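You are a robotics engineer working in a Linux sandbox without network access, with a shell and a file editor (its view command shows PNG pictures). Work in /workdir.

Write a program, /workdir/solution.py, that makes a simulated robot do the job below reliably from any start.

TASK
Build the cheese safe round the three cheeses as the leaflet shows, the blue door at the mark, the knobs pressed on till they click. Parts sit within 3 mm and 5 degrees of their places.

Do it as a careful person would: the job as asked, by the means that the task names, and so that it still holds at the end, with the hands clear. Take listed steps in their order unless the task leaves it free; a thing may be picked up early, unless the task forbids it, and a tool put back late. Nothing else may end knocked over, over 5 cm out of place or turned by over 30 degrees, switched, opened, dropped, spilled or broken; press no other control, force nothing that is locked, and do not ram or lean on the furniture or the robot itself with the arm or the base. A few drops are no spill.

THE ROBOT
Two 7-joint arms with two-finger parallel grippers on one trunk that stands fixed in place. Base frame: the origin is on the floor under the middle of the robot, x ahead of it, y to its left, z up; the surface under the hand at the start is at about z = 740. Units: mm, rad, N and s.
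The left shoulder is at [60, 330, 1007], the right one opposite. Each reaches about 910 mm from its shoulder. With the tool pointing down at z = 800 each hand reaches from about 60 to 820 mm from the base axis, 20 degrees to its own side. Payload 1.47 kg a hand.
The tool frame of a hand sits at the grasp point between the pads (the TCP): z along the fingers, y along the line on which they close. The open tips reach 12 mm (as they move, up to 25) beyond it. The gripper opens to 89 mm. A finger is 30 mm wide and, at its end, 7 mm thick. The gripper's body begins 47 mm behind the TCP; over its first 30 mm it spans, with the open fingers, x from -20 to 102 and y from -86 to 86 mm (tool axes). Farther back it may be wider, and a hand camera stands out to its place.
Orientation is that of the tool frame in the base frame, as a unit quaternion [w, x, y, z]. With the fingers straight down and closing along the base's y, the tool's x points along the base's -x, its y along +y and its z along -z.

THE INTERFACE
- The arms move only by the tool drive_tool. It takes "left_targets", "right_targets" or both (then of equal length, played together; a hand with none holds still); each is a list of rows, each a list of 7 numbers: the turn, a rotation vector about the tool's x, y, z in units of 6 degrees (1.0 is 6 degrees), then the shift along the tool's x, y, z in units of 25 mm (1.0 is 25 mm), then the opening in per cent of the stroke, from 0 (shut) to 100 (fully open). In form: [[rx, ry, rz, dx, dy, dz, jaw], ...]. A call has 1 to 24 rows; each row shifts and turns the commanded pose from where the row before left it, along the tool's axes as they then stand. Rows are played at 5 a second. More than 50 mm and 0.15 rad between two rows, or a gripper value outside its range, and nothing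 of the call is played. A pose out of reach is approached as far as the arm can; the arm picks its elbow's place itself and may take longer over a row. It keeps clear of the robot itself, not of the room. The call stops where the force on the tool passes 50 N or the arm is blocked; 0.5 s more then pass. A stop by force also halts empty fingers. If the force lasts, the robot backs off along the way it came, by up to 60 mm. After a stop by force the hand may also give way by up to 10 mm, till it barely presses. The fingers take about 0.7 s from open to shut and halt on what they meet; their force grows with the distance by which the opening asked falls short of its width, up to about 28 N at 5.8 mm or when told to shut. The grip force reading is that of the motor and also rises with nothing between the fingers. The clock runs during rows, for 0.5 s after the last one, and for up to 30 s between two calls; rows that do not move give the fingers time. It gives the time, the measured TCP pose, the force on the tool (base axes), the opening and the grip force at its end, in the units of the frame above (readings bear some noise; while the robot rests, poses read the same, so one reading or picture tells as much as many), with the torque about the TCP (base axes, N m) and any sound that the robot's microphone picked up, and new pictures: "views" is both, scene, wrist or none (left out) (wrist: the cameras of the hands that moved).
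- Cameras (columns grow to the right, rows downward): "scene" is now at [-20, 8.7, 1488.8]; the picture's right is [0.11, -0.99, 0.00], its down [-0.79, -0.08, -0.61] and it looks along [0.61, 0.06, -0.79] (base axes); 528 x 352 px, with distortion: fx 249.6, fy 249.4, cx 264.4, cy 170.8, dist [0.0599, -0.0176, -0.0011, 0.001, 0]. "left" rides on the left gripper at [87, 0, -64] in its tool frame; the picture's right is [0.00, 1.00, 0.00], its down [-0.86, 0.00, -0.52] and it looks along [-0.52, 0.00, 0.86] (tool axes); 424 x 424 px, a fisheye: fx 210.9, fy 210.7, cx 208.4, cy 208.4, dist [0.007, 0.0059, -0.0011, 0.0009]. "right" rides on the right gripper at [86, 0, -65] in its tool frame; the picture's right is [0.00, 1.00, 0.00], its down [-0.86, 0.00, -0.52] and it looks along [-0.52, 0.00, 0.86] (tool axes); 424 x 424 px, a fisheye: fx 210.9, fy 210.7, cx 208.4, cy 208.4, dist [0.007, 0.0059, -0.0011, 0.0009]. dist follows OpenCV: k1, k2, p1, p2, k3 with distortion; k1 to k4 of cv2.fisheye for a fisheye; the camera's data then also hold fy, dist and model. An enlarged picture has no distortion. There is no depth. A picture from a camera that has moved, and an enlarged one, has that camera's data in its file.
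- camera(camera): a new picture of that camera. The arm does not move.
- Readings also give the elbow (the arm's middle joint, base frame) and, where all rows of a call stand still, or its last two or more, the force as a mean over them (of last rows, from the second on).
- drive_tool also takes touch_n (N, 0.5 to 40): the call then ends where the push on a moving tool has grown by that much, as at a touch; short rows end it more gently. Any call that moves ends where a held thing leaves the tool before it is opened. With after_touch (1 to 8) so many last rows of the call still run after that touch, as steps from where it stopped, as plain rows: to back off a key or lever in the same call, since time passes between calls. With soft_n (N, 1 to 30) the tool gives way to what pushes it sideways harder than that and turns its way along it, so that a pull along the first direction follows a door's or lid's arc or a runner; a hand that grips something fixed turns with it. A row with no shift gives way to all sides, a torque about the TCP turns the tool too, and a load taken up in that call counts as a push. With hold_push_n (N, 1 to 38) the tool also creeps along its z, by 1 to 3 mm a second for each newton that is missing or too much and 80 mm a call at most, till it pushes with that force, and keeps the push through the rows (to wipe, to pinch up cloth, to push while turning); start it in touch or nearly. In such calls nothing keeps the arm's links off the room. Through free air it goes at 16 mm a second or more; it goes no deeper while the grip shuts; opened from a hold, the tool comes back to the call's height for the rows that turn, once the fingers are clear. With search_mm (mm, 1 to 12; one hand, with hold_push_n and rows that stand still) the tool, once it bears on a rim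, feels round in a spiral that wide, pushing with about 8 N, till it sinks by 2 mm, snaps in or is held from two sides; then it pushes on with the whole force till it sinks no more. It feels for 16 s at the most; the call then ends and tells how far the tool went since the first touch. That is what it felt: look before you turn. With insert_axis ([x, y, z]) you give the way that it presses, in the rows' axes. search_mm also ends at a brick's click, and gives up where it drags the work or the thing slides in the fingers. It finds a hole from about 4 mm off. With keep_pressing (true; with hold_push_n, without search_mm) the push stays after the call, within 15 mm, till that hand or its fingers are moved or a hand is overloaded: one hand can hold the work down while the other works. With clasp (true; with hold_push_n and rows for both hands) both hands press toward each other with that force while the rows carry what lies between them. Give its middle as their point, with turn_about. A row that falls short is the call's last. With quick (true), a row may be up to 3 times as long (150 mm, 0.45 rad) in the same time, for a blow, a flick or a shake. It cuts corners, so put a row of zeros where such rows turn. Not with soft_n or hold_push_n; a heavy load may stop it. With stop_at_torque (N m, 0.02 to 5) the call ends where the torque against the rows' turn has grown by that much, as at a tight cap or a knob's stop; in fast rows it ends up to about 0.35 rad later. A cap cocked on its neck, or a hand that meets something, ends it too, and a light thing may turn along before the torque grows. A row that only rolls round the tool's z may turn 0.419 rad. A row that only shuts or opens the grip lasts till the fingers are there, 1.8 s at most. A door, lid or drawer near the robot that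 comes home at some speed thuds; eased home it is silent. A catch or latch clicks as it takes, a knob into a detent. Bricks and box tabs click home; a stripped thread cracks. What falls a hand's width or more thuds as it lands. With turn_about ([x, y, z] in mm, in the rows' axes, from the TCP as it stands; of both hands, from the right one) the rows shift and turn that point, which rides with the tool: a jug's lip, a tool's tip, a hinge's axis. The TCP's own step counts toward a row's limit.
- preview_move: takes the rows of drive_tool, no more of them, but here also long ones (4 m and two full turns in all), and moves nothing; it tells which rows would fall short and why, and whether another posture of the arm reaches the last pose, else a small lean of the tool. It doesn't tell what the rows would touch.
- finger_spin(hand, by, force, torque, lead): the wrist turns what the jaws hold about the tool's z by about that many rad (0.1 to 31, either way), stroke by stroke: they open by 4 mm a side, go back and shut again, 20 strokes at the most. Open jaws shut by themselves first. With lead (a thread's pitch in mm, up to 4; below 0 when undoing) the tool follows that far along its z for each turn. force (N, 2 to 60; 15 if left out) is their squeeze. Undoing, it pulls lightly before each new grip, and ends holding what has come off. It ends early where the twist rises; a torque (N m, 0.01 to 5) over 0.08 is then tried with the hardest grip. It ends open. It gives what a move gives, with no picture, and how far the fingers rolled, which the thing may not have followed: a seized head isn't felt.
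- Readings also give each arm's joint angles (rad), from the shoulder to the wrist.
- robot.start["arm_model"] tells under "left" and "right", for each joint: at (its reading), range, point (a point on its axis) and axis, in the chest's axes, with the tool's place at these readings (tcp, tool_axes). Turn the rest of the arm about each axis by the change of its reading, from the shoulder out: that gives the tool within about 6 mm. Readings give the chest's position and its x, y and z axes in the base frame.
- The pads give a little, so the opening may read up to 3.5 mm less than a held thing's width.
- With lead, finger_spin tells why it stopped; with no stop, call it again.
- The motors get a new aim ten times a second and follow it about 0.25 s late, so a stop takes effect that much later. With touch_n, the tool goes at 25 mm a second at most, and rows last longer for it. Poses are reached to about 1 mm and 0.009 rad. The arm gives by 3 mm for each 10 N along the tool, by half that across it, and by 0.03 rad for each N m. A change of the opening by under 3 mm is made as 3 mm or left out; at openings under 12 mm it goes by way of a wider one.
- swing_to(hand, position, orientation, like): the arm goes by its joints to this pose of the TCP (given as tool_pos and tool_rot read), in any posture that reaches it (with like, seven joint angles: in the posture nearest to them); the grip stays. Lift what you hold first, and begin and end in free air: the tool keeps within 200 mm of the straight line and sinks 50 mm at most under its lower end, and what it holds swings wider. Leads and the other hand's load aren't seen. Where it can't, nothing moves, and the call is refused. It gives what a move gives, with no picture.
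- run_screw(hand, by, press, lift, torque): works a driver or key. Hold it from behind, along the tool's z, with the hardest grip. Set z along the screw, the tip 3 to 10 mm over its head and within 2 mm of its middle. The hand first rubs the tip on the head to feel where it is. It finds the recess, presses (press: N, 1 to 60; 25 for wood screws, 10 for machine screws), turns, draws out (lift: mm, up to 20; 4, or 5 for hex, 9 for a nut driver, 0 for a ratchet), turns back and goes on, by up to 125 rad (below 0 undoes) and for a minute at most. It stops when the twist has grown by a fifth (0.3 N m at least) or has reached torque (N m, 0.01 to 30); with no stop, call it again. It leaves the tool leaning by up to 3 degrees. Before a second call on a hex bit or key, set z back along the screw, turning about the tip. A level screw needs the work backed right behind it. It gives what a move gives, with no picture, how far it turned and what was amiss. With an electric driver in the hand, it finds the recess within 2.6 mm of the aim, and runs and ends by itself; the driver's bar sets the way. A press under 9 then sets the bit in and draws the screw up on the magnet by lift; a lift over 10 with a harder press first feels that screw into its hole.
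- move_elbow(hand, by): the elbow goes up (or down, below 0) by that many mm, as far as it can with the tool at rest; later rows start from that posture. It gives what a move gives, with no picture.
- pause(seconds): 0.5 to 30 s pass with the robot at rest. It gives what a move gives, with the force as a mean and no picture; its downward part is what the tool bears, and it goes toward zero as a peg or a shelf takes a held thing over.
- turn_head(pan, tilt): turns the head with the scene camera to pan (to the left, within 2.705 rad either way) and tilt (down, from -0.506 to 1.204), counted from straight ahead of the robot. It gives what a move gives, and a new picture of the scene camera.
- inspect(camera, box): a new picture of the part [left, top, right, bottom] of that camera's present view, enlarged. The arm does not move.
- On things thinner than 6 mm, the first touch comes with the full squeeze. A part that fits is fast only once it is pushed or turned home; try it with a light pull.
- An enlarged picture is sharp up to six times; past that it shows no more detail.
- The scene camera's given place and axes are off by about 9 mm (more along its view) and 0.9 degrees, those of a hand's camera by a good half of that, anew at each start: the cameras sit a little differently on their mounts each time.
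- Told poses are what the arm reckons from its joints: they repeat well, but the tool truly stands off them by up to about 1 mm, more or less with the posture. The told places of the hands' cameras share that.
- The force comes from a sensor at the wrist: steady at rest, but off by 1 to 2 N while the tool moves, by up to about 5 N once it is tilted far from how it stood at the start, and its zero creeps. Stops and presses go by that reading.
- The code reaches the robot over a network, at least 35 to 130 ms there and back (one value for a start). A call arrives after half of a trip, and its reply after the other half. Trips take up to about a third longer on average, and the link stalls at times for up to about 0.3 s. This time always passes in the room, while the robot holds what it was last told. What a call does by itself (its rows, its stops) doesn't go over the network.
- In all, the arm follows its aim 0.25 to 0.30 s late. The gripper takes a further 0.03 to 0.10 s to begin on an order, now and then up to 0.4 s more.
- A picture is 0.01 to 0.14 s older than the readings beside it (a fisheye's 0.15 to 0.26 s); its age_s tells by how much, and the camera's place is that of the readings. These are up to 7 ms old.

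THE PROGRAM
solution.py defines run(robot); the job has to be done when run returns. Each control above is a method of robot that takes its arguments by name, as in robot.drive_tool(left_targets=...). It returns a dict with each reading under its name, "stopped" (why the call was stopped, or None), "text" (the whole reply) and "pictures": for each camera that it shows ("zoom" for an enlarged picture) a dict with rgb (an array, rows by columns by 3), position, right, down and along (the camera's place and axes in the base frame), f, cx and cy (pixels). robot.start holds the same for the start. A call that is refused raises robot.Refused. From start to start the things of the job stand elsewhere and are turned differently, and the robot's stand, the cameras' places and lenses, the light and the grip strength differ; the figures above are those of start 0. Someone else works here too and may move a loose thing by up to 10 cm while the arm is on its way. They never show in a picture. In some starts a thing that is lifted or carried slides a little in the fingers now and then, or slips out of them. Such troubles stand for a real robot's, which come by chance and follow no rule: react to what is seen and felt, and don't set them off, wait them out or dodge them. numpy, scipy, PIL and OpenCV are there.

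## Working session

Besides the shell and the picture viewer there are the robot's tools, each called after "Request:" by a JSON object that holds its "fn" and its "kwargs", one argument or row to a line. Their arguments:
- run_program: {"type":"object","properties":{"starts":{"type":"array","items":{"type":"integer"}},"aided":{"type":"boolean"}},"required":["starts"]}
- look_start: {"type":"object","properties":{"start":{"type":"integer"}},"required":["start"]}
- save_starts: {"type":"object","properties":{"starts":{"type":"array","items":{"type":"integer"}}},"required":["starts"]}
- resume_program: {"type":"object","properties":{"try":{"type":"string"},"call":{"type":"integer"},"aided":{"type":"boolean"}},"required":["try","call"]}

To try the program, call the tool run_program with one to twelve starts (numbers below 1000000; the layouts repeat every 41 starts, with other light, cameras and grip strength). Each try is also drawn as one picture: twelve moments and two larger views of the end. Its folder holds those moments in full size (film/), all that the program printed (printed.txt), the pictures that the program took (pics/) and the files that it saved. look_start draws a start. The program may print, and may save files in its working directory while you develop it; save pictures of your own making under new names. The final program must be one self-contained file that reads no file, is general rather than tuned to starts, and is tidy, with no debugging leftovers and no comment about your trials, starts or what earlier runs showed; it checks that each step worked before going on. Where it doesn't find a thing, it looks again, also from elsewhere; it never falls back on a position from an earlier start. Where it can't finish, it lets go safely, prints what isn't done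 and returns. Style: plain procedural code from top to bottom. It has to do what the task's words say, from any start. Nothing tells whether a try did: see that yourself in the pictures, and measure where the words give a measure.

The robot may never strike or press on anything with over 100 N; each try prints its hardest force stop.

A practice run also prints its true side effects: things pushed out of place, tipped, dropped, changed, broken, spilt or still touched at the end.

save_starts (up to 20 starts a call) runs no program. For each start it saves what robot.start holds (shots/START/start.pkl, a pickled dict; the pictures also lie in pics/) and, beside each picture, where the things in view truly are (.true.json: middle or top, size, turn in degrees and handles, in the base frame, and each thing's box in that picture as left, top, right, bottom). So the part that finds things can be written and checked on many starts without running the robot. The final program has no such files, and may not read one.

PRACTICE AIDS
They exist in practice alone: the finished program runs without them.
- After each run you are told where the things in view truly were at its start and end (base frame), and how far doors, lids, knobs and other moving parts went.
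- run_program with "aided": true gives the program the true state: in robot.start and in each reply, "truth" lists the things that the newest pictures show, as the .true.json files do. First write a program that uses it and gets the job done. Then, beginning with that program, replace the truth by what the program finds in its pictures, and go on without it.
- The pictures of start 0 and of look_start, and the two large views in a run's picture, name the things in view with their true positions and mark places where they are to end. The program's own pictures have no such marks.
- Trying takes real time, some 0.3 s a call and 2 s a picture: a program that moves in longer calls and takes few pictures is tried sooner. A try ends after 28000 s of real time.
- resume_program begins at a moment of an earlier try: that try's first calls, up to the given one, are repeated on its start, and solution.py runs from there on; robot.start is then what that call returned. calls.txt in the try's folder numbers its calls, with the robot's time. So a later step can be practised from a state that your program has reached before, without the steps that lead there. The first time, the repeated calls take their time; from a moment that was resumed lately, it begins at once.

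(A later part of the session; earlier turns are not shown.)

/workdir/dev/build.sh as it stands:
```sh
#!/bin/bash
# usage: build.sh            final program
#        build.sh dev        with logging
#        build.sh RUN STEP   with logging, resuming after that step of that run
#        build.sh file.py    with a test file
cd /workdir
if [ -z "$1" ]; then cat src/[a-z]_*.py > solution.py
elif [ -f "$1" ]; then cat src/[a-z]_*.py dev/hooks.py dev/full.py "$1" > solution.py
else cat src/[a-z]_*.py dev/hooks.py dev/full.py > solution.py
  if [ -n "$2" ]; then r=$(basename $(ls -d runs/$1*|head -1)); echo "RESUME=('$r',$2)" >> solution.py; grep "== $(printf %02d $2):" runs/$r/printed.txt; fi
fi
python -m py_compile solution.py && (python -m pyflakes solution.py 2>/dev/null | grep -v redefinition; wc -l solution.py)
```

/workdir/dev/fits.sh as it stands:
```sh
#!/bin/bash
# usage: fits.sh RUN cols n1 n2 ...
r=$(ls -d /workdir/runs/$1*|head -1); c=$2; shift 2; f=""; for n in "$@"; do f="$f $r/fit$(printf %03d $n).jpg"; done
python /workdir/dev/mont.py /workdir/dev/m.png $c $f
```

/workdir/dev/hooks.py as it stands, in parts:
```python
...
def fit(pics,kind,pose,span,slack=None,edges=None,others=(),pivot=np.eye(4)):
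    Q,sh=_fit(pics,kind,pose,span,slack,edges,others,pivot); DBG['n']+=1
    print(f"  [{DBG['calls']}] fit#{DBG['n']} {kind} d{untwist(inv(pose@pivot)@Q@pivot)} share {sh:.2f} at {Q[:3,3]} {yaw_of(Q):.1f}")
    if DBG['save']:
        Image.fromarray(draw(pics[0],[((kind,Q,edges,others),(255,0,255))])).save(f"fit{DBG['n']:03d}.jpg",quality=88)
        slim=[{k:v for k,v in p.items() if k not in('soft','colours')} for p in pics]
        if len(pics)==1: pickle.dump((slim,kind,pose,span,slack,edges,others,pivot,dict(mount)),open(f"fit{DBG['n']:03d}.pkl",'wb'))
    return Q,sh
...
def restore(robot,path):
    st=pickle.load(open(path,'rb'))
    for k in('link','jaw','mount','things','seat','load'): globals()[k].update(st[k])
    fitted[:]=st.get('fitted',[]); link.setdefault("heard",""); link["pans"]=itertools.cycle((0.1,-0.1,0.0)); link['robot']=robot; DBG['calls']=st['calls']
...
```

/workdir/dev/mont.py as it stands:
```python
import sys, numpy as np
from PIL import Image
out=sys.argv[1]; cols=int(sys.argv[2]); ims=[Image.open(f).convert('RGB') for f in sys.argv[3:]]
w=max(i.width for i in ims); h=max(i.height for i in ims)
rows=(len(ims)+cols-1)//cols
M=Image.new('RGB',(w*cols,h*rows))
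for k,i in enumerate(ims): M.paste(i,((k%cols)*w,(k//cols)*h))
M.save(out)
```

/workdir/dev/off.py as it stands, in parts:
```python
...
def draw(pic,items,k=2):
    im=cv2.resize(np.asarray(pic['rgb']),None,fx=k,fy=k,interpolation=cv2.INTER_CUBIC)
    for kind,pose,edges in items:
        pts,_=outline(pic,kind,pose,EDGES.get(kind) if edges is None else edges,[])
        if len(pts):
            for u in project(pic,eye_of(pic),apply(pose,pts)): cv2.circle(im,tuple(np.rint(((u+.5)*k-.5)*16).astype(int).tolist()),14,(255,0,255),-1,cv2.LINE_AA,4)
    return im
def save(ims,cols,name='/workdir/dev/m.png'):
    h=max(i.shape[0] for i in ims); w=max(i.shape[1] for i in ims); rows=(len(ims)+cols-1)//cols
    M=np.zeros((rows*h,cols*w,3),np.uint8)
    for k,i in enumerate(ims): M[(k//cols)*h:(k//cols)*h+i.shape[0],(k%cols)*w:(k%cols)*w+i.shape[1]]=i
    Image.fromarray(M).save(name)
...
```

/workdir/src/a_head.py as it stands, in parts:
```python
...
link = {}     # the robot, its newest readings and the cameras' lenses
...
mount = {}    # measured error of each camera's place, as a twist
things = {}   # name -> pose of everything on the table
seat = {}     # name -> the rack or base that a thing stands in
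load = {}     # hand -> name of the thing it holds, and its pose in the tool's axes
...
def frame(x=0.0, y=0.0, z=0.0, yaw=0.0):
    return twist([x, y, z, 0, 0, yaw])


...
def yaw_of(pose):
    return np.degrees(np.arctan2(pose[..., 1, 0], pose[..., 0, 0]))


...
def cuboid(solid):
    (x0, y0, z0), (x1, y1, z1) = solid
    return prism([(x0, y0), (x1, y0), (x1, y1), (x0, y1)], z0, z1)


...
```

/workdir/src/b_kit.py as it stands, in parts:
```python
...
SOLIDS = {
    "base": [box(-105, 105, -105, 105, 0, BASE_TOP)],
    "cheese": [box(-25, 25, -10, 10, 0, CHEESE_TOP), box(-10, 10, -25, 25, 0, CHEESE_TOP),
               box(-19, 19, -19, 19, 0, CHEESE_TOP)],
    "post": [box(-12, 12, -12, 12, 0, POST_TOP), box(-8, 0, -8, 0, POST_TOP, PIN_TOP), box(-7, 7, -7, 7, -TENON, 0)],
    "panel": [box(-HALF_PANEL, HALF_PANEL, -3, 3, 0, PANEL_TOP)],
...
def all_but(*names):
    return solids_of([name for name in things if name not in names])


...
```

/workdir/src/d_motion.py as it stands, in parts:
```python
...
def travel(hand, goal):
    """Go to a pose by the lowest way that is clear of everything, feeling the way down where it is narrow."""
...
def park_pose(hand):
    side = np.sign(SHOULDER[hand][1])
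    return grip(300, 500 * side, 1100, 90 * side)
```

```bash
cd /workdir; grep -v "follow\|set_jaw" runs/024_start0/printed.txt | cut -c1-190 | head -64
```

```text
## step 01 find_kit
  [12] fit#1 base d[-2.79  0.35  2.21  0.38  0.11  1.03] share 0.95 at [725.34 -18.8  742.21] 105.0
  [15] fit#2 base d[-1.87 -1.48  3.18  0.15  0.22  0.97] share 0.95 at [729.22 -12.25 743.18] 105.0
  [18] fit#3 base d[ 0.35 -1.39  2.75 -0.19  0.23  0.99] share 0.95 at [726.49  -6.58 742.75] 105.0
  [21] fit#4 base d[-0.55  0.22  2.85 -0.16 -0.1   0.96] share 0.97 at [719.41  -5.16 742.85] 105.0
  [21] adjust t=29.5 ['right', 0.0] -> True pos [661.3 -38.  984.8] F [0.2 0.3 0.1] w 88.8 g 0.0 [ 1.4   4.66  5.95 -0.05 -0.25 -0.11] [721.87 -12.19] 104.95
  [21] fit#5 base d[ 1.96 10.52 10.18 -0.59  0.51  0.23] share 1.00 at [727.32 -36.65 750.18] 104.2
  [21] adjust t=29.5 ['scene', 1.0] -> True [-9.86 -1.73  2.92 -0.69 -0.78 -0.3 ] [721.87 -12.19] 104.95
== 01: call 21 t=29.5 real 54
base 721.9,-12.2,105.0 | roof 756.0,-372.0,-165.0 | post rack 513.0,186.0,-93.0 | post 1 517.7,275.9,-93.0 | post 2 514.6,216.0,-93.0 | post 3 511.4,156.0,-93.0 | post 4 508.3,96.1,-93.0 | p
## step 02 place_base
  site [530. -70.] from [721.87 -12.19] turn -15 strain [9.44] ['cheese 3', 'knob 1', 'knob 2', 'knob 3']
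  [21] grasp cost 1.5 right cheese 3 at [ 465. -150.  740.] tilt 0
  [24] fit#6 cheese d[-0.63 -0.35  0.    0.    0.    0.  ] share 0.85 at [ 464.37 -150.35  740.  ] 0.0
  [31] fit#7 cheese d[ 0.   -0.02 -0.   -0.04 -0.   -0.02] share 0.33 at [ 564.96 -379.51  780.  ] -29.7
  [31] fit#8 cheese d[-0.64 -0.19 -0.02  0.2  -0.   -0.04] share 0.81 at [ 564.29 -379.75  780.02] -29.6
  [32] settle t=50.0 ['right'] ->  pos [ 564.8 -379.9  797.4] F [ 0.1 -0.1 -0.4] w 49.2 g 28.0 miss [-0.22 -0.41 -0.52] rot [ 0.09  0.22 -0.16]
  [33] lower t=52.4 ['right', 4.0] -> -0.08 pos [ 564.1 -380.6  771.8] F [0.2 0.1 0.4] w 49.2 g 27.8 
  [35] grasp cost 1.5 right knob 1 at [537. -18. 740.] tilt 0
  [38] fit#9 knob d[-1.56 -1.31  0.    0.    0.    0.  ] share 0.86 at [538.44 -17.81 740.  ] 0.0
  [45] fit#10 knob d[-0.    0.11 -0.   -0.01  0.   -0.  ] share 0.27 at [ 515.77 -451.66  779.1 ] -30.0
  [45] fit#11 knob d[ 0.26 -0.28 -1.   -0.01 -0.   -0.  ] share 0.73 at [ 515.86 -451.3   780.1 ] -30.0
  [46] settle t=71.2 ['right'] ->  pos [ 515.1 -452.5  786.9] F [0.2 0.  0.2] w 18.8 g 27.7 miss [0.56 0.32 0.2 ] rot [-0.04  0.07  0.02]
  [47] lower t=73.2 ['right', 4.0] -> 0.6 pos [ 515.7 -452.8  767.7] F [0.1 0.3 0.6] w 18.8 g 28.1 
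  [49] grasp cost 1.0 right knob 2 at [ 555. -192.  740.] tilt 0
  [52] fit#12 knob d[ 0.98 -0.34  0.    0.    0.    0.  ] share 0.91 at [ 554.48 -192.34  740.  ] 0.0
  [59] fit#13 knob d[-0.   -0.09 -0.   -0.    0.   -0.  ] share 0.48 at [ 588.26 -463.86  779.2 ] 0.0
  [59] fit#14 knob d[ 0.62  0.16 -1.11 -0.01 -0.   -0.  ] share 0.75 at [ 588.87 -463.69  780.31] 0.0
  [61] settle t=91.5 ['right'] ->  pos [ 587.2 -464.1  787.5] F [ 0.2  0.2 -0.1] w 18.8 g 28.2 miss [ 0.33  0.09 -0.71] rot [-0.01 -0.    0.  ]
  [62] lower t=93.7 ['right', 4.0] -> 0.81 pos [ 587.5 -465.3  767.6] F [-0.1  0.3  0.7] w 18.8 g 28.3 
  [64] grasp cost 1.5 right knob 3 at [537. -69. 740.] tilt 0
  [67] fit#15 knob d[1.76 0.24 0.   0.   0.   0.  ] share 0.89 at [538.76 -70.26 740.  ] 0.0
  [74] fit#16 knob d[-0.   -0.07  0.   -0.07  0.    0.  ] share 0.43 at [ 479.   -511.72  779.2 ] -0.0
  [74] fit#17 knob d[ 0.39 -0.1  -0.95  0.02 -0.   -0.  ] share 0.71 at [ 479.28 -511.42  780.15] 0.0
  [75] settle t=112.3 ['right'] ->  pos [ 479.6 -512.   787.3] F [-0.1  0.2  0.6] w 18.8 g 27.7 miss [ 0.2  -0.23  0.25] rot [ 0.13 -0.21  0.11]
  [76] lower t=114.3 ['right', 4.0] -> 0.65 pos [ 479.6 -511.9  768.2] F [-0.3  0.2  0.8] w 18.8 g 28.4 
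  [81] fit#18 base d[-0.26 -0.02  0.    0.    0.   -0.05] share 1.00 at [721.96 -12.44 740.  ] 104.9
  [92] fit#19 base d[-0.41  3.29  0.    0.    0.    0.02] share 0.26 at [718.88 -13.67 740.  ] 104.9
  site [530. -70.] from [703.96 -18.44] turn -15 strain [9.44] []
  [97] fit#20 base d[ 0.38 -1.06  0.    0.    0.    0.03] share 1.00 at [704.88 -17.8  740.  ] 104.9
  [108] fit#21 base d[-0.31  3.43  0.    0.    0.    0.43] share 0.31 at [701.64 -18.98 740.  ] 105.4
  site [530. -70.] from [686.88 -23.8 ] turn -15 strain [9.44] []
  [113] fit#22 base d[ 0.74 -1.63  0.    0.    0.    0.37] share 0.95 at [688.26 -22.66 740.  ] 105.3
  [125] fit#23 base d[-0.11 -0.19  0.    0.    0.   -0.16] share 0.95 at [531.78 -68.69 740.  ] 89.5
== 02: call 125 t=180.5 real 296
base 531.8,-68.7,89.5 | roof 756.0,-372.0,-165.0 | post rack 513.0,186.0,-93.0 | post 1 517.7,275.9,-93.0 | post 2 514.6,216.0,-93.0 | post 3 511.4,156.0,-93.0 | post 4 508.3,96.1,-93.0 | pa
## step 03 install cheese
  [125] grasp cost 1.9 right cheese 1 at [ 501. -291.  740.] tilt 0
  [128] fit#24 cheese d[-1.52 -0.08  0.    0.    0.    0.  ] share 0.00 at [ 484.48 -280.58  740.  ] 0.0
!! [130] t=185.8 TROUBLE ('the cheese is not where it was',) in locate < pick_up < install < persist < persist < build
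  [153] fit#25 base d[ 1.   -0.58 -2.66  0.33  0.7  -2.44] share 1.00 at [525.32 -77.67 737.34] 89.6
  [156] fit#26 base d[ 0.63  0.4  -2.28 -0.41  0.69  1.53] share 0.95 at [535.94 -78.03 737.72] 89.5
  [159] fit#27 base d[-0.59 -1.08 -2.02 -0.72  0.24  1.55] share 0.95 at [542.   -70.66 737.98] 89.5
  [162] fit#28 base d[-0.43 -0.36 -2.4  -0.37 -0.45  1.52] share 0.95 at [538.35 -60.1  737.6 ] 89.5
  [162] adjust t=233.0 ['left', 0.0] -> True pos [534.4 -64.1 985.2] F [-0.5 -0.3 -0.3] w 88.8 g 0.0 [ 0.24  6.84  2.28 -0.72  0.09 -0.04] [531.08 -68.31] 89.63
!! [171] t=246.2 TROUBLE ('the cheese is not seen',) in search < look_again < persist < persist < build < run
!! [199] t=285.6 TROUBLE ('the cheese is not seen',) in search < look_again < persist < persist < build < run
!! [227] t=323.9 TROUBLE ('the cheese is not seen',) in search < look_again < persist < persist < build < run
!! [255] t=363.1 TROUBLE ('the cheese is not seen',) in search < look_again < persist < persist < build < run
!! [256] t=364.2 TROUBLE ('the left hand was stopped on its way',) in travel < clear_hand < look_again < persist < persist < build
Stopped because the left hand was stopped on its way. Not done: cheese 1, cheese 2, cheese 3, post 1, post 2, post 3, post 4, panel 1, panel 2, panel 3, roof, knob 1, knob 2, knob 3, knob 4,
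!! [257] t=365.2 TROUBLE ('the left hand was stopped on its way',) in travel < clear_hand < run < run < <module> < _run_code
The hand is not clear: the left hand was stopped on its way.
== end 365.2 real 554 fitted 0
```

```bash
cd /workdir && grep -v "set_jaw" runs/024_start4/printed.txt | cut -c1-170 | awk '/step 02/{p=1} p' | grep -n "" | sed -n '1,3p;22,36p;56,84p'
```

```text
1:## step 02 place_base
2:  site [570.   0.] from [708.53  59.53] turn -98 strain [11.61] ['knob 1', 'knob 2', 'knob 3', 'knob 4']
3:  [21] grasp cost 1.3 right knob 1 at [504.  27. 740.] tilt 0
22:  [69] fit#15 knob d[2.23 0.39 0.   0.   0.   0.  ] share 0.89 at [551.23  40.89 740.  ] 0.0
23:  [76] fit#16 knob d[-0.   -0.14 -0.    0.05 -0.    0.  ] share 0.15 at [ 503.84 -331.82  779.9 ] -0.0
24:  [76] fit#17 knob d[-0.66  0.18  0.14 -0.01 -0.    0.  ] share 0.65 at [ 503.36 -332.31  779.76] -0.0
25:  [77] settle t=118.5 ['right'] ->  pos [ 504.9 -331.5  788.7] F [-0.1  0.  -0.1] w 18.5 g 22.7 miss [-0.36 -0.29  0.44] rot [ 0.03  0.02 -0.  ]
26:  [78] lower t=120.6 ['right', 4.0] -> -0.94 pos [ 505.4 -331.   768.2] F [0.  0.1 0.2] w 18.5 g 22.7 
27:  [83] fit#18 base d[-0.13  0.09  0.    0.    0.   -0.03] share 1.00 at [708.61  59.67 740.  ] -82.2
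28:  [94] fit#19 base d[13.97 -4.26  0.    0.    0.    2.59] share 1.00 at [706.29  45.26 740.  ] -79.6
29:  site [570.   0.] from [706.29  45.26] turn -10 strain [11.45] []
30:  [97] fit#20 base d[0.27 0.07 0.   0.   0.   0.  ] share 0.95 at [706.41  45.   740.  ] -79.6
31:  [108] fit#21 base d[  9.76 -13.03   0.     0.     0.    -4.3 ] share 0.16 at [695.35  33.05 740.  ] -83.9
32:  [110] follow base True [706.41  45.  ] -> [661.41  12.  ]
33:  site [570.   0.] from [661.41  12.  ] turn -10 strain [11.45] []
34:  [113] fit#22 base d[-0.83 -1.2   0.    0.    0.   -0.64] share 1.00 at [660.08  12.59 740.  ] -80.2
35:  [125] fit#23 base d[ 0.31 -1.19  0.    0.    0.    0.05] share 1.00 at [568.54  -1.78 740.  ] -89.7
36:== 02: call 125 t=182.7 real 296
56:## step 05 install cheese
57:  [156] grasp cost 3.5 right cheese 1 at [ 516. -414.  740.] tilt 0
58:  [159] fit#32 cheese d[-1.03 -0.13  0.    0.    0.    0.  ] share 0.86 at [ 516.47 -412.63  740.  ] 0.0
59:  [166] fit#33 cheese d[ 0.    0.56  0.    0.01 -0.   -0.01] share 0.78 at [537.97  34.19 851.1 ] -104.5
60:  [166] fit#34 cheese d[-0.49 -0.08  0.59 -0.03 -0.    0.01] share 0.84 at [537.78  34.65 850.52] -104.5
61:  [166] fit#35 base d[-0.34  0.26  0.    0.    0.   -0.1 ] share 0.94 at [568.55  -1.39 740.  ] -89.7
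62:  [172] settle t=246.9 ['right'] ->  pos [537.9  34.1 811.1] F [-0.2 -0.1 -0.8] w 49.1 g 22.3 miss [-0.47 -0.33  0.08] rot [-0.04 -0.05 -0.39]
63:  [173] lower t=248.6 ['right', 4.0] -> -0.48 pos [538.7  35.  801.7] F [0.2 0.4 0. ] w 49.1 g 22.0 
64:== 05: call 175 t=250.8 real 409
65:## step 06 install post
66:  [175] grasp cost 9.1 left post 4 at [514.29 147.12 764.  ] tilt 12
67:  [180] fit#36 base d[ 3.18 -2.58  4.17 -0.37  0.24 -1.28] share 0.94 at [568.09   6.35 744.17] -89.3
68:  [183] fit#37 base d[ 1.4   1.14  4.69 -0.5   0.22 -1.32] share 0.98 at [562.27   0.99 744.69] -89.3
69:  [186] fit#38 base d[ 2.53 -0.1   3.91 -0.25 -0.47 -1.32] share 0.95 at [561.26  -5.54 743.91] -89.3
70:  [189] fit#39 base d[-2.43 -0.37  4.54  0.2  -0.17 -1.25] share 0.97 at [568.81 -10.13 744.54] -89.2
71:  [189] adjust t=276.0 ['left', 0.0] -> True pos [552.5   0.3 984.8] F [-1.  -0.2  0.4] w 42.1 g 0.1 [-2.36 -7.23  0.06  0.12 -0.47  0.07] [569.33  -1.97] -89.58
72:  [192] fit#40 post d[-0.64 10.51  0.    0.    0.    1.42] share 0.60 at [524.82 147.22 764.  ] -91.6
73:  [192] grasp cost 4.3 left post 4 at [524.82 147.22 764.  ] tilt 12
74:  [196] fit#41 post d[ 0.11  0.54  0.    0.    0.   -0.41] share 1.00 at [524.95 147.76 764.  ] -2.0
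75:  [203] fit#42 post d[ 0.    0.33  0.    0.05  0.   -0.18] share 0.88 at [649.2  -81.99 814.39] 90.3
76:  [203] fit#43 post d[-0.87 -0.01  0.42  0.08  0.19 -0.07] share 0.90 at [648.83 -81.86 813.82] 90.4
77:  [203] fit#44 base d[ 0.46 -0.36  0.    0.    0.   -0.02] share 0.99 at [568.97  -2.43 740.  ] -89.6
78:  [206] settle t=302.9 ['left'] ->  pos [647.  -82.5 909.3] F [-1.1 -0.2 -0.4] w 23.9 g 22.8 miss [ 0.25  0.22 -0.52] rot [-0.03 -0.32 -0.01]
79:  [207] lower t=304.9 ['left', 8.0] -> -0.58 pos [646.8 -82.3 888.2] F [-2.4  1.4  4. ] w 23.9 g 23.4 
80:  [211] fit#45 post d[ 0.06 -0.29 -0.   -0.    0.    0.21] share 0.86 at [649.8  -81.82 770.  ] 90.6
81:== 06: call 211 t=308.8 real 486
82:## step 07 install post
83:  [211] grasp cost 2.2 left post 3 at [517.43 207.04 764.  ] tilt 0
84:  [214] fit#46 post d[14.61 11.39  0.    0.    0.    3.96] share 0.28 at [528.04 191.86 764.  ] -89.0
```

```bash
cd /workdir && grep "\[\(8[2-9]\|9[0-9]\|1[012][0-9]\)\]" runs/024_start0/printed.txt | grep "set_jaw\|stopped" | cut -c1-220; echo; grep "\[\(8[2-9]\|9[0-9]\|1[012][0-9]\)\]" runs/024_start4/printed.txt | grep "set_jaw\|stopped" | cut -c1-220; sed -n '84,92p;254,258p' runs/024_start0/calls.txt | cut -c1-250; dev/fits.sh 024_start4 3 40 46 51
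```

```text
  [84] set_jaw t=125.9 ['right', 58.0] ->  pos [645.3 -32.5 796.2] F [ 0.4  0.  -0.1] w 57.6 g 0.0 
  [87] set_jaw t=130.5 ['right', 0.0] ->  pos [647.8 -33.1 795.8] F [4.4 1.1 1.9] w 6.4 g 27.9 
  [88] set_jaw t=132.2 ['right', 63.0] ->  pos [647.7 -33.  795.8] F [ 0.1  0.  -0.1] w 63.2 g 0.1 
  [100] set_jaw t=145.5 ['right', 58.0] ->  pos [628.6 -38.3 795.4] F [0.3 0.  0.3] w 58.0 g 0.0 
  [103] set_jaw t=150.2 ['right', 0.0] ->  pos [631.6 -38.3 795.4] F [4.7 0.6 1.6] w 6.4 g 27.6 
  [104] set_jaw t=151.9 ['right', 63.0] ->  pos [631.6 -38.4 795.4] F [ 0.2 -0.2  0.2] w 63.6 g 0.0 
  [116] set_jaw t=165.9 ['right', 35.0] ->  pos [692.8 -40.1 799.1] F [ 0.1 -0.1  0. ] w 35.6 g 0.1 
  [119] set_jaw t=170.1 ['right', 0.0] ->  pos [692.3 -40.2 795. ] F [-2.8 -1.   0.2] w 27.2 g 28.1 
  [121] set_jaw t=176.7 ['right', 40.0] ->  pos [529.1 -86.9 795.5] F [ 0.3  0.2 -0.1] w 40.0 g 0.2 

  [86] set_jaw t=131.4 ['right', 53.0] ->  pos [688.7 -26.5 797. ] F [-0.1  0.   0.1] w 52.5 g 0.1 
  [89] set_jaw t=136.0 ['right', 0.0] ->  pos [687.3 -22.  796. ] F [-1.2  4.2  1.8] w 6.8 g 22.7 
  [90] set_jaw t=137.6 ['right', 58.0] ->  pos [687.4 -22.1 795.9] F [0.1 0.2 0.1] w 57.7 g 0.1 
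  [100] set_jaw t=151.4 ['right', 58.0] ->  pos [634.7  -6.3 796.7] F [ 0.3 -0.2  0.9] w 57.7 g 0.3 
  [103] set_jaw t=155.0 ['right', 0.0] ->  pos [634.9  -6.3 799.3] F [-1.  -0.1  1.1] w 0.0 g 16.9 
  [104] set_jaw t=156.4 ['right', 63.0] ->  pos [635.1  -5.5 799.2] F [-0.1  0.2  0. ] w 63.7 g 0.0 
  [116] set_jaw t=171.2 ['right', 35.0] ->  pos [628.5   6.8 797.4] F [0.2 0.  0.2] w 35.1 g 0.0 
  [119] set_jaw t=174.8 ['right', 0.0] ->  pos [629.9   7.8 796.7] F [2.7 1.7 0.4] w 25.2 g 22.6 
  [121] set_jaw t=178.8 ['right', 40.0] ->  pos [538.3  -1.3 796.5] F [0.  0.2 0. ] w 39.5 g 0.0 
84 125.9 s drive_tool
85 128.4 s drive_tool
86 129.2 s drive_tool
87 130.5 s drive_tool
88 132.2 s drive_tool
89 133.2 s drive_tool
90 135.2 s drive_tool
91 136.3 s pause
92 136.4 s inspect
254 363.1 s pause
255 363.1 s camera
256 364.2 s drive_tool
257 365.2 s drive_tool
```

View /workdir/dev/m.png

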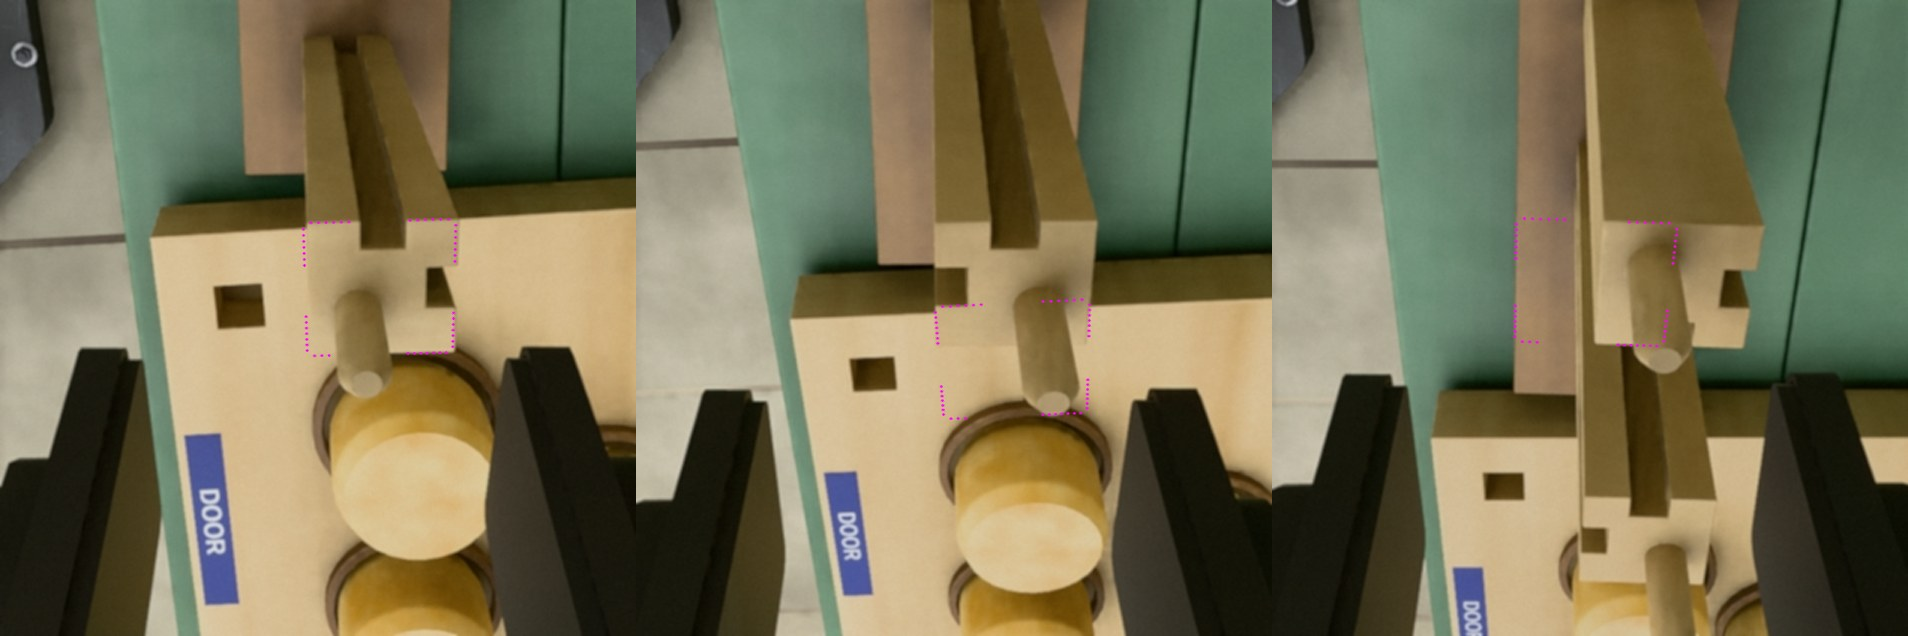

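```bash
cd /workdir && grep "\[25[4-7]\]" runs/024_start0/printed.txt | cut -c1-420; ls runs/024_start0 | grep -v "^fit" | tr '\n' ' '; cat > dev/t1.py <<'EOF'
exec(open('/workdir/dev/off.py').read())
st=pickle.load(open('runs/024_start4/state_06.pkl','rb')); things.update(st['things']); seat.update(st['seat']); mount.update(st['mount']); link.update(st['link'])
import os
f=sorted(glob.glob('runs/024_start4/follow*.pkl'))
ims=[]
for ff in f:
    pics=pickle.load(open(ff,'rb'))
    if len(pics)==1:
        pic=dict(pics[0],soft=cv2.GaussianBlur(np.asarray(pics[0]["rgb"], np.float32), (0, 0), 0.7))
        if pic['camera']!='left': continue
        E=cuboid(SOLIDS['post rack'][0])
        P,sh=fit([pic],'post rack',things['post rack'],[16,16,0,0,0,5],edges=E,others=all_but('post rack'))
        print(ff,P[:2,3],yaw_of(P),sh)
        ims.append(draw(pic,[('post rack',frame(528.5,238,740,-92),E)],2))
save(ims[:2],2)
EOF
python dev/t1.py
```

```text
!! [255] t=363.1 TROUBLE ('the cheese is not seen',) in search < look_again < persist < persist < build < run
!! [256] t=364.2 TROUBLE ('the left hand was stopped on its way',) in travel < clear_hand < look_again < persist < persist < build
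!! [257] t=365.2 TROUBLE ('the left hand was stopped on its way',) in travel < clear_hand < run < run < <module> < _run_code
calls.txt film film.png follow094.pkl follow110.pkl follow130.pkl follow139.pkl follow179.pkl follow207.pkl follow235.pkl pics printed.txt solution.py state_01.pkl state_02.pkl survey009.pkl survey139.pkl survey179.pkl survey207.pkl survey235.pkl runs/024_start4/follow216.pkl [528.57 238.93] -92.11672864241136 0.6811594202898551
runs/024_start4/follow224.pkl [528.3  236.95] -92.06145280546487 0.819047619047619
runs/024_start4/follow237.pkl [528.5  237.37] -92.08217078861037 0.8068965517241379
runs/024_start4/follow250.pkl [528.6  237.34] -91.97508833758003 0.8344827586206897
runs/024_start4/follow263.pkl [528.82 237.54] -92.06484386750562 0.8413793103448276
runs/024_start4/follow276.pkl [528.6  237.27] -91.98376773167227 0.8
runs/024_start4/follow289.pkl [528.92 237.26] -92.06191645031811 0.8482758620689655
```

View /workdir/dev/m.png

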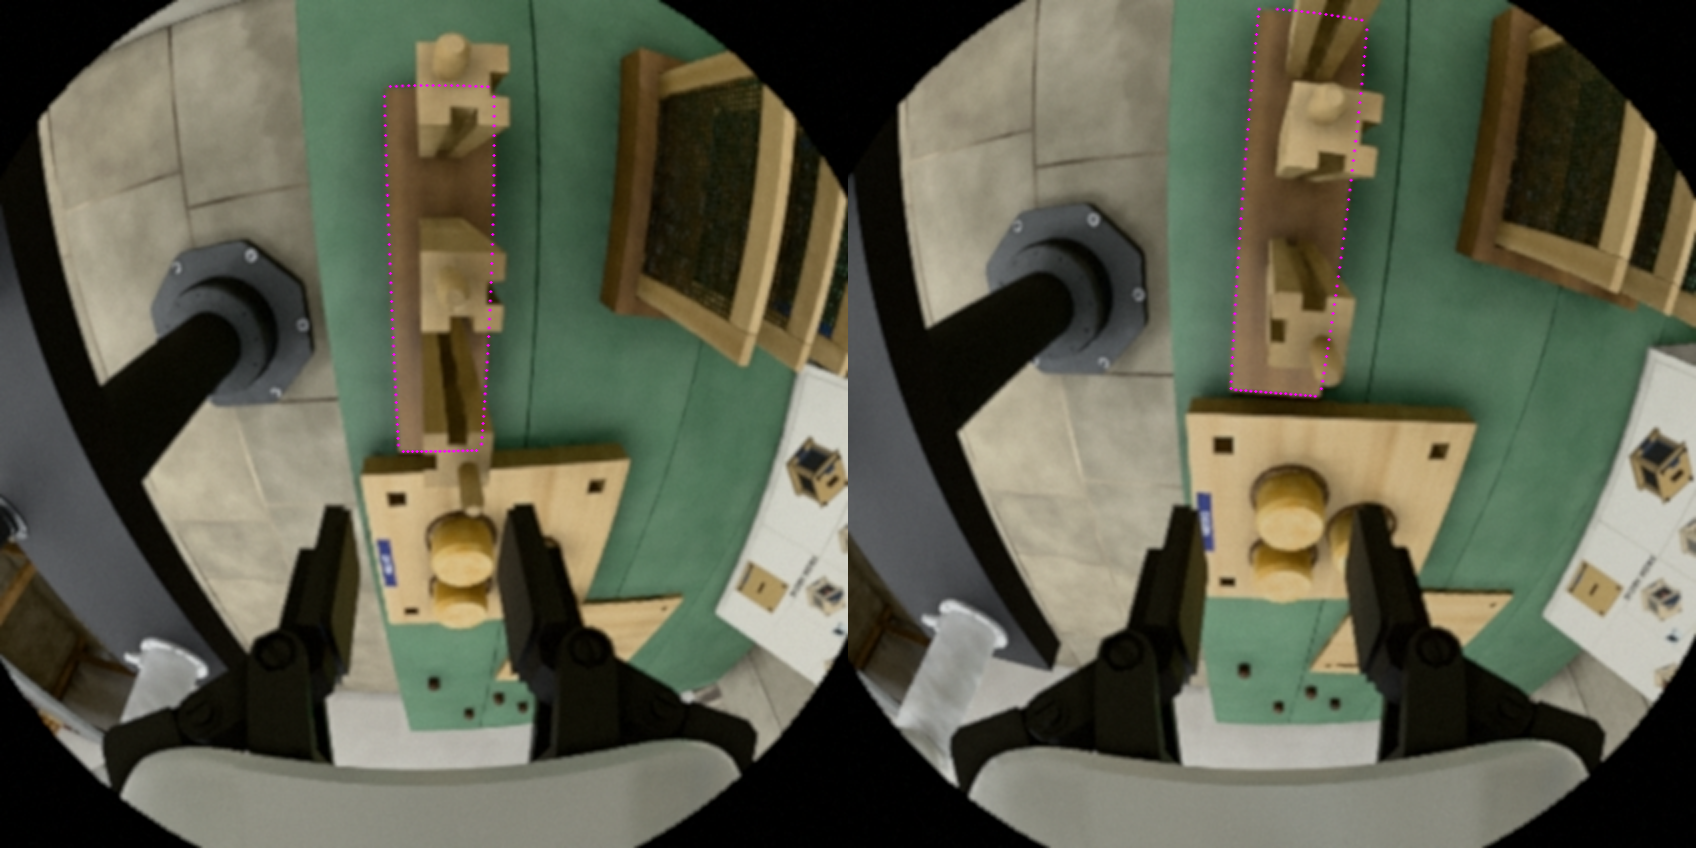

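```bash
cd /workdir && cat > dev/r5.py <<'EOF'
def run(robot):
    restore(robot,'/workdir/runs/024_start0/state_02.pkl')
    link['now'].update(robot.start); link['at work']='left'
    print(robot.start['text'][:1500])
    global _call
    c=_call
    def _call(cmd,**a):
        r=c(cmd,**a); print(cmd,{k:(np.round(v,2).tolist()[:3],len(v)) if isinstance(v,list) else v for k,v in a.items()}); print(r['text'][:900]); return r
    try: travel('left',park_pose('left'))
    except Trouble: pass
EOF
dev/build.sh dev/r5.py
```

```text
1595 solution.py
```

Request:
{"fn": "resume_program", "kwargs": {
  "try": "024_start0",
  "call": 255
}}

```text
start 0: the program ran to its end; ended at 364 s after 1 calls; force stops 0; side effects: none; picture: runs/025_start0/film.png
truly, at the start (base frame, mm): cheese safe base middle [722.0, -12.0, 757.0], turned 105.0 degrees; small round cheese middle [464.0, -150.0, 758.0], turned 167.0 degrees; small round cheese middle [502.0, -291.0, 758.0], turned -84.0 degrees; small round cheese middle [472.0, -370.0, 758.0], turned -168.0 degrees; grooved post middle [523.0, 276.0, 831.0], turned -91.0 degrees; grooved post middle [522.0, 216.0, 831.0], turned -91.0 degrees; grooved post middle [521.0, 156.0, 831.0], turned 89.0 degrees; grooved post middle [520.0, 96.0, 831.0], turned -1.0 degrees; gauze panel middle [688.0, 324.0, 810.0], turned -127.0 degrees; gauze panel middle [722.0, 299.0, 810.0], turned -127.0 degrees; gauze panel middle [755.0, 273.0, 810.0], turned -127.0 degrees; sliding door panel middle [790.0, 247.0, 829.0], turned -127.0 degrees; cheese safe roof middle [755.0, -371.0, 757.0], turned -164.0 degrees; post knob middle [538.0, -17.0, 750.0], turned 158.0 degrees; post knob middle [433.0, 140.0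, 750.0], turned 163.0 degrees; post knob middle [539.0, -70.0, 750.0], turned 62.0 degrees
truly, at the end (base frame, mm): cheese safe base middle [532.0, -68.0, 757.0], turned 90.0 degrees; small round cheese middle [565.0, -379.0, 758.0], turned 137.0 degrees; small round cheese middle [476.0, -199.0, 758.0], turned -77.0 degrees; small round cheese middle [472.0, -370.0, 758.0], turned -168.0 degrees; grooved post middle [523.0, 276.0, 831.0], turned -91.0 degrees; grooved post middle [522.0, 216.0, 831.0], turned -91.0 degrees; grooved post middle [521.0, 156.0, 831.0], turned 89.0 degrees; grooved post middle [520.0, 96.0, 831.0], turned -1.0 degrees; gauze panel middle [688.0, 324.0, 810.0], turned -127.0 degrees; gauze panel middle [722.0, 299.0, 810.0], turned -127.0 degrees; gauze panel middle [755.0, 273.0, 810.0], turned -127.0 degrees; sliding door panel middle [790.0, 247.0, 829.0], turned -127.0 degrees; cheese safe roof middle [755.0, -371.0, 757.0], turned -164.0 degrees; post knob middle [516.0, -452.0, 750.0], turned 129.0 degrees; post knob middle [433.0, 140.0, 750.0], turned 163.0 degrees; post knob middle [480.0, -511.0, 750.0], turned 62.0 degrees
taken
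drive_tool {'left_targets': ([[0.0, 0.0, -0.0, -0.0, 0.01, -1.4, 100.0], [0.0, 0.0, -0.0, -0.0, 0.01, -1.4, 100.0], [0.0, 0.01, -1.24, -1.17, -0.64, -0.0, 100.0]], 20)}
time_s: 364.2
left_tool_pos: [482.5, -72.9, 1033.3]
left_tool_rot: [0.002, 0.929, -0.371, -0.001]
left_contact_force: [-0.6, 0.0, 0.3]
left_torque: [0.02, -0.11, 0.02]
left_gripper_width: 88.8
left_gripper_force: 0.0
left_joint angles: [3.061, -0.927, -1.587, 1.293, -0.939, 1.723, 0.501]
left_elbow: [298.1, 295.9, 1182.1]
left hand out of reach, approached as far as the arm can: row 1 (row 1: joint 1 at its end (1 is at the shoulder); short by 32.0 mm and 0.0 rad)
right_tool_pos: [300.6, -500.3, 1099.9]
right_tool_rot: [0.001, 0.707, -0.707, -0.003]
right_contact_force: [0.6, 0.4, -0.3]
right_torque: [-0.08, 0.08, -0.01]
right_gripper_width: 68.0
right_gripper_force: 0.2
right_joint angles: [-0.621, -0.609, 0.005, 2.201, 0.002, 1.553, 0.953]
right_elbow: [-41.0, -257.0, 1277.0]
left joints allow a turn about the tool's z of: [3.491, -2.443]
chest position: [-0.1, -0.0, 1006.9]
chest axes
!! [126] t=364.2 TROUBLE ('the left hand was stopped on its way',) in travel < run < <module> < _run_code < _run_module_as_main
```

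```bash
cd /workdir && python - <<'EOF'
import pickle,numpy as np
s=pickle.load(open('shots/0/start.pkl','rb'))
for h in('left','right'):
    m=s['arm_model'][h]
    js=m['joints'] if 'joints' in m else m
    print(h,[j['range'] for j in js] if isinstance(js,list) else m.keys())
print([k for k in s if 'joint' in k])
import glob
for r in('024_start0','024_start4','015_start1','016_start1','022_start1','013_start1'):
    for f in sorted(glob.glob(f'runs/{r}/state_*.pkl')):
        n=pickle.load(open(f,'rb'))['link']['now']; print(r,f.split('state_')[1][:-4],np.round(n['left_joint angles'],2),np.round(n['right_joint angles'],2))
EOF
```

```text
left dict_keys(['at', 'range', 'point', 'axis', 'slides', 'tcp', 'tool_axes'])
right dict_keys(['at', 'range', 'point', 'axis', 'slides', 'tcp', 'tool_axes'])
['left_joint angles', 'right_joint angles']
024_start0 01 [-0.6  -0.61 -0.01  2.21 -0.01  1.55  0.96] [ 0.09  0.95  0.92  0.79 -0.71  1.64 -1.24]
024_start0 02 [-0.6  -0.61 -0.02  2.21 -0.01  1.55  0.96] [-0.4   0.44  1.07  1.75 -0.41  1.21 -0.26]
024_start4 01 [-0.6  -0.61 -0.01  2.21 -0.    1.55  0.96] [ 0.16  0.96  0.98  0.8  -0.75  1.64 -1.23]
024_start4 02 [-0.6  -0.61 -0.01  2.21 -0.    1.55  0.96] [ 0.03  0.6   0.76  1.4  -0.42  1.31  0.81]
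024_start4 03 [-0.6  -0.61 -0.01  2.21 -0.    1.55  0.96] [ 0.07  0.77  0.67  1.44 -0.51  1.1   0.83]
024_start4 04 [-0.6  -0.61 -0.01  2.21 -0.    1.55  0.96] [-0.22  0.63  0.92  1.8  -0.6   1.   -0.13]
024_start4 05 [-0.6  -0.61 -0.01  2.21 -0.    1.55  0.96] [ 0.13  0.66  0.66  1.61 -0.44  1.03  1.97]
024_start4 06 [ 0.81  0.84 -0.31  0.91  0.12  1.24  0.59] [-0.53 -0.6  -0.05  2.2  -0.04  1.56  1.  ]
015_start1 held0 [ 0.23 -0.1  -0.28  2.32 -0.03  0.92 -1.76] [-2.26  1.14  2.44  2.13 -0.69  1.95  1.82]
015_start1 held1 [ 0.2   0.04 -0.25  2.17  0.01  0.94  1.36] [-2.26  1.14  2.44  2.13 -0.69  1.95  1.82]
015_start1 held2 [ 0.25  0.15 -0.04  2.04 -0.43  1.   -1.29] [-2.26  1.14  2.44  2.13 -0.69  1.95  1.82]
015_start1 panel1 [ 0.56  0.44  0.08  1.54 -0.04  1.16  0.91] [-2.26  1.14  2.44  2.13 -0.69  1.95  1.82]
015_start1 panel2 [ 0.41  0.45  0.04  1.52 -0.01  1.17 -0.84] [-2.26  1.14  2.44  2.13 -0.69  1.95  1.82]
015_start1 panel3 [ 0.67  0.42  0.14  1.52 -0.23  1.52 -0.44] [-2.26  1.14  2.44  2.13 -0.69  1.95  1.82]
016_start1 knob1 [-0.18 -0.65 -0.29  2.2  -0.18  1.57  1.16] [ 0.25  1.04  1.13  0.98 -0.96  1.35  0.31]
016_start1 roof [-0.18 -0.65 -0.29  2.2  -0.18  1.58  1.16] [ 0.2   0.78  1.19  0.83 -0.75  1.86  0.73]
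022_start1 door [ 0.35  0.04  0.05  1.98  0.02  1.12 -0.89] [-0.92 -0.62  0.2   2.19  0.12  1.57  0.82]
022_start1 doorheld [ 0.18  0.27 -0.21  1.76  0.07  1.12 -0.2 ] [-0.92 -0.63  0.2   2.19  0.12  1.57  0.82]
022_start1 knob4 [-0.18 -0.65 -0.29  2.2  -0.18  1.57  1.16] [ 0.09  0.86  0.87  1.   -0.62  1.52  1.56]
013_start1 cheeses [-0.59 -0.61 -0.02  2.21 -0.01  1.55  0.96] [-1.66 -0.65  2.31  1.73  0.48  0.95  0.74]
013_start1 post1 [ 0.54  0.66 -0.01  1.13 -0.    1.36 -0.76] [-2.25  1.14  2.44  2.13 -0.69  1.95  1.82]
013_start1 post2 [ 0.61  0.27  0.14  1.73 -0.04  1.15 -0.53] [-2.25  1.14  2.44  2.13 -0.69  1.95  1.82]
013_start1 post3 [ 0.3   0.26  0.02  1.75 -0.01  1.13  0.61] [-2.26  1.14  2.44  2.13 -0.69  1.95  1.82]
013_start1 post4 [ 0.42 -0.16  0.11  2.25  0.02  1.04 -0.78] [-2.26  1.14  2.44  2.13 -0.69  1.95  1.82]
```

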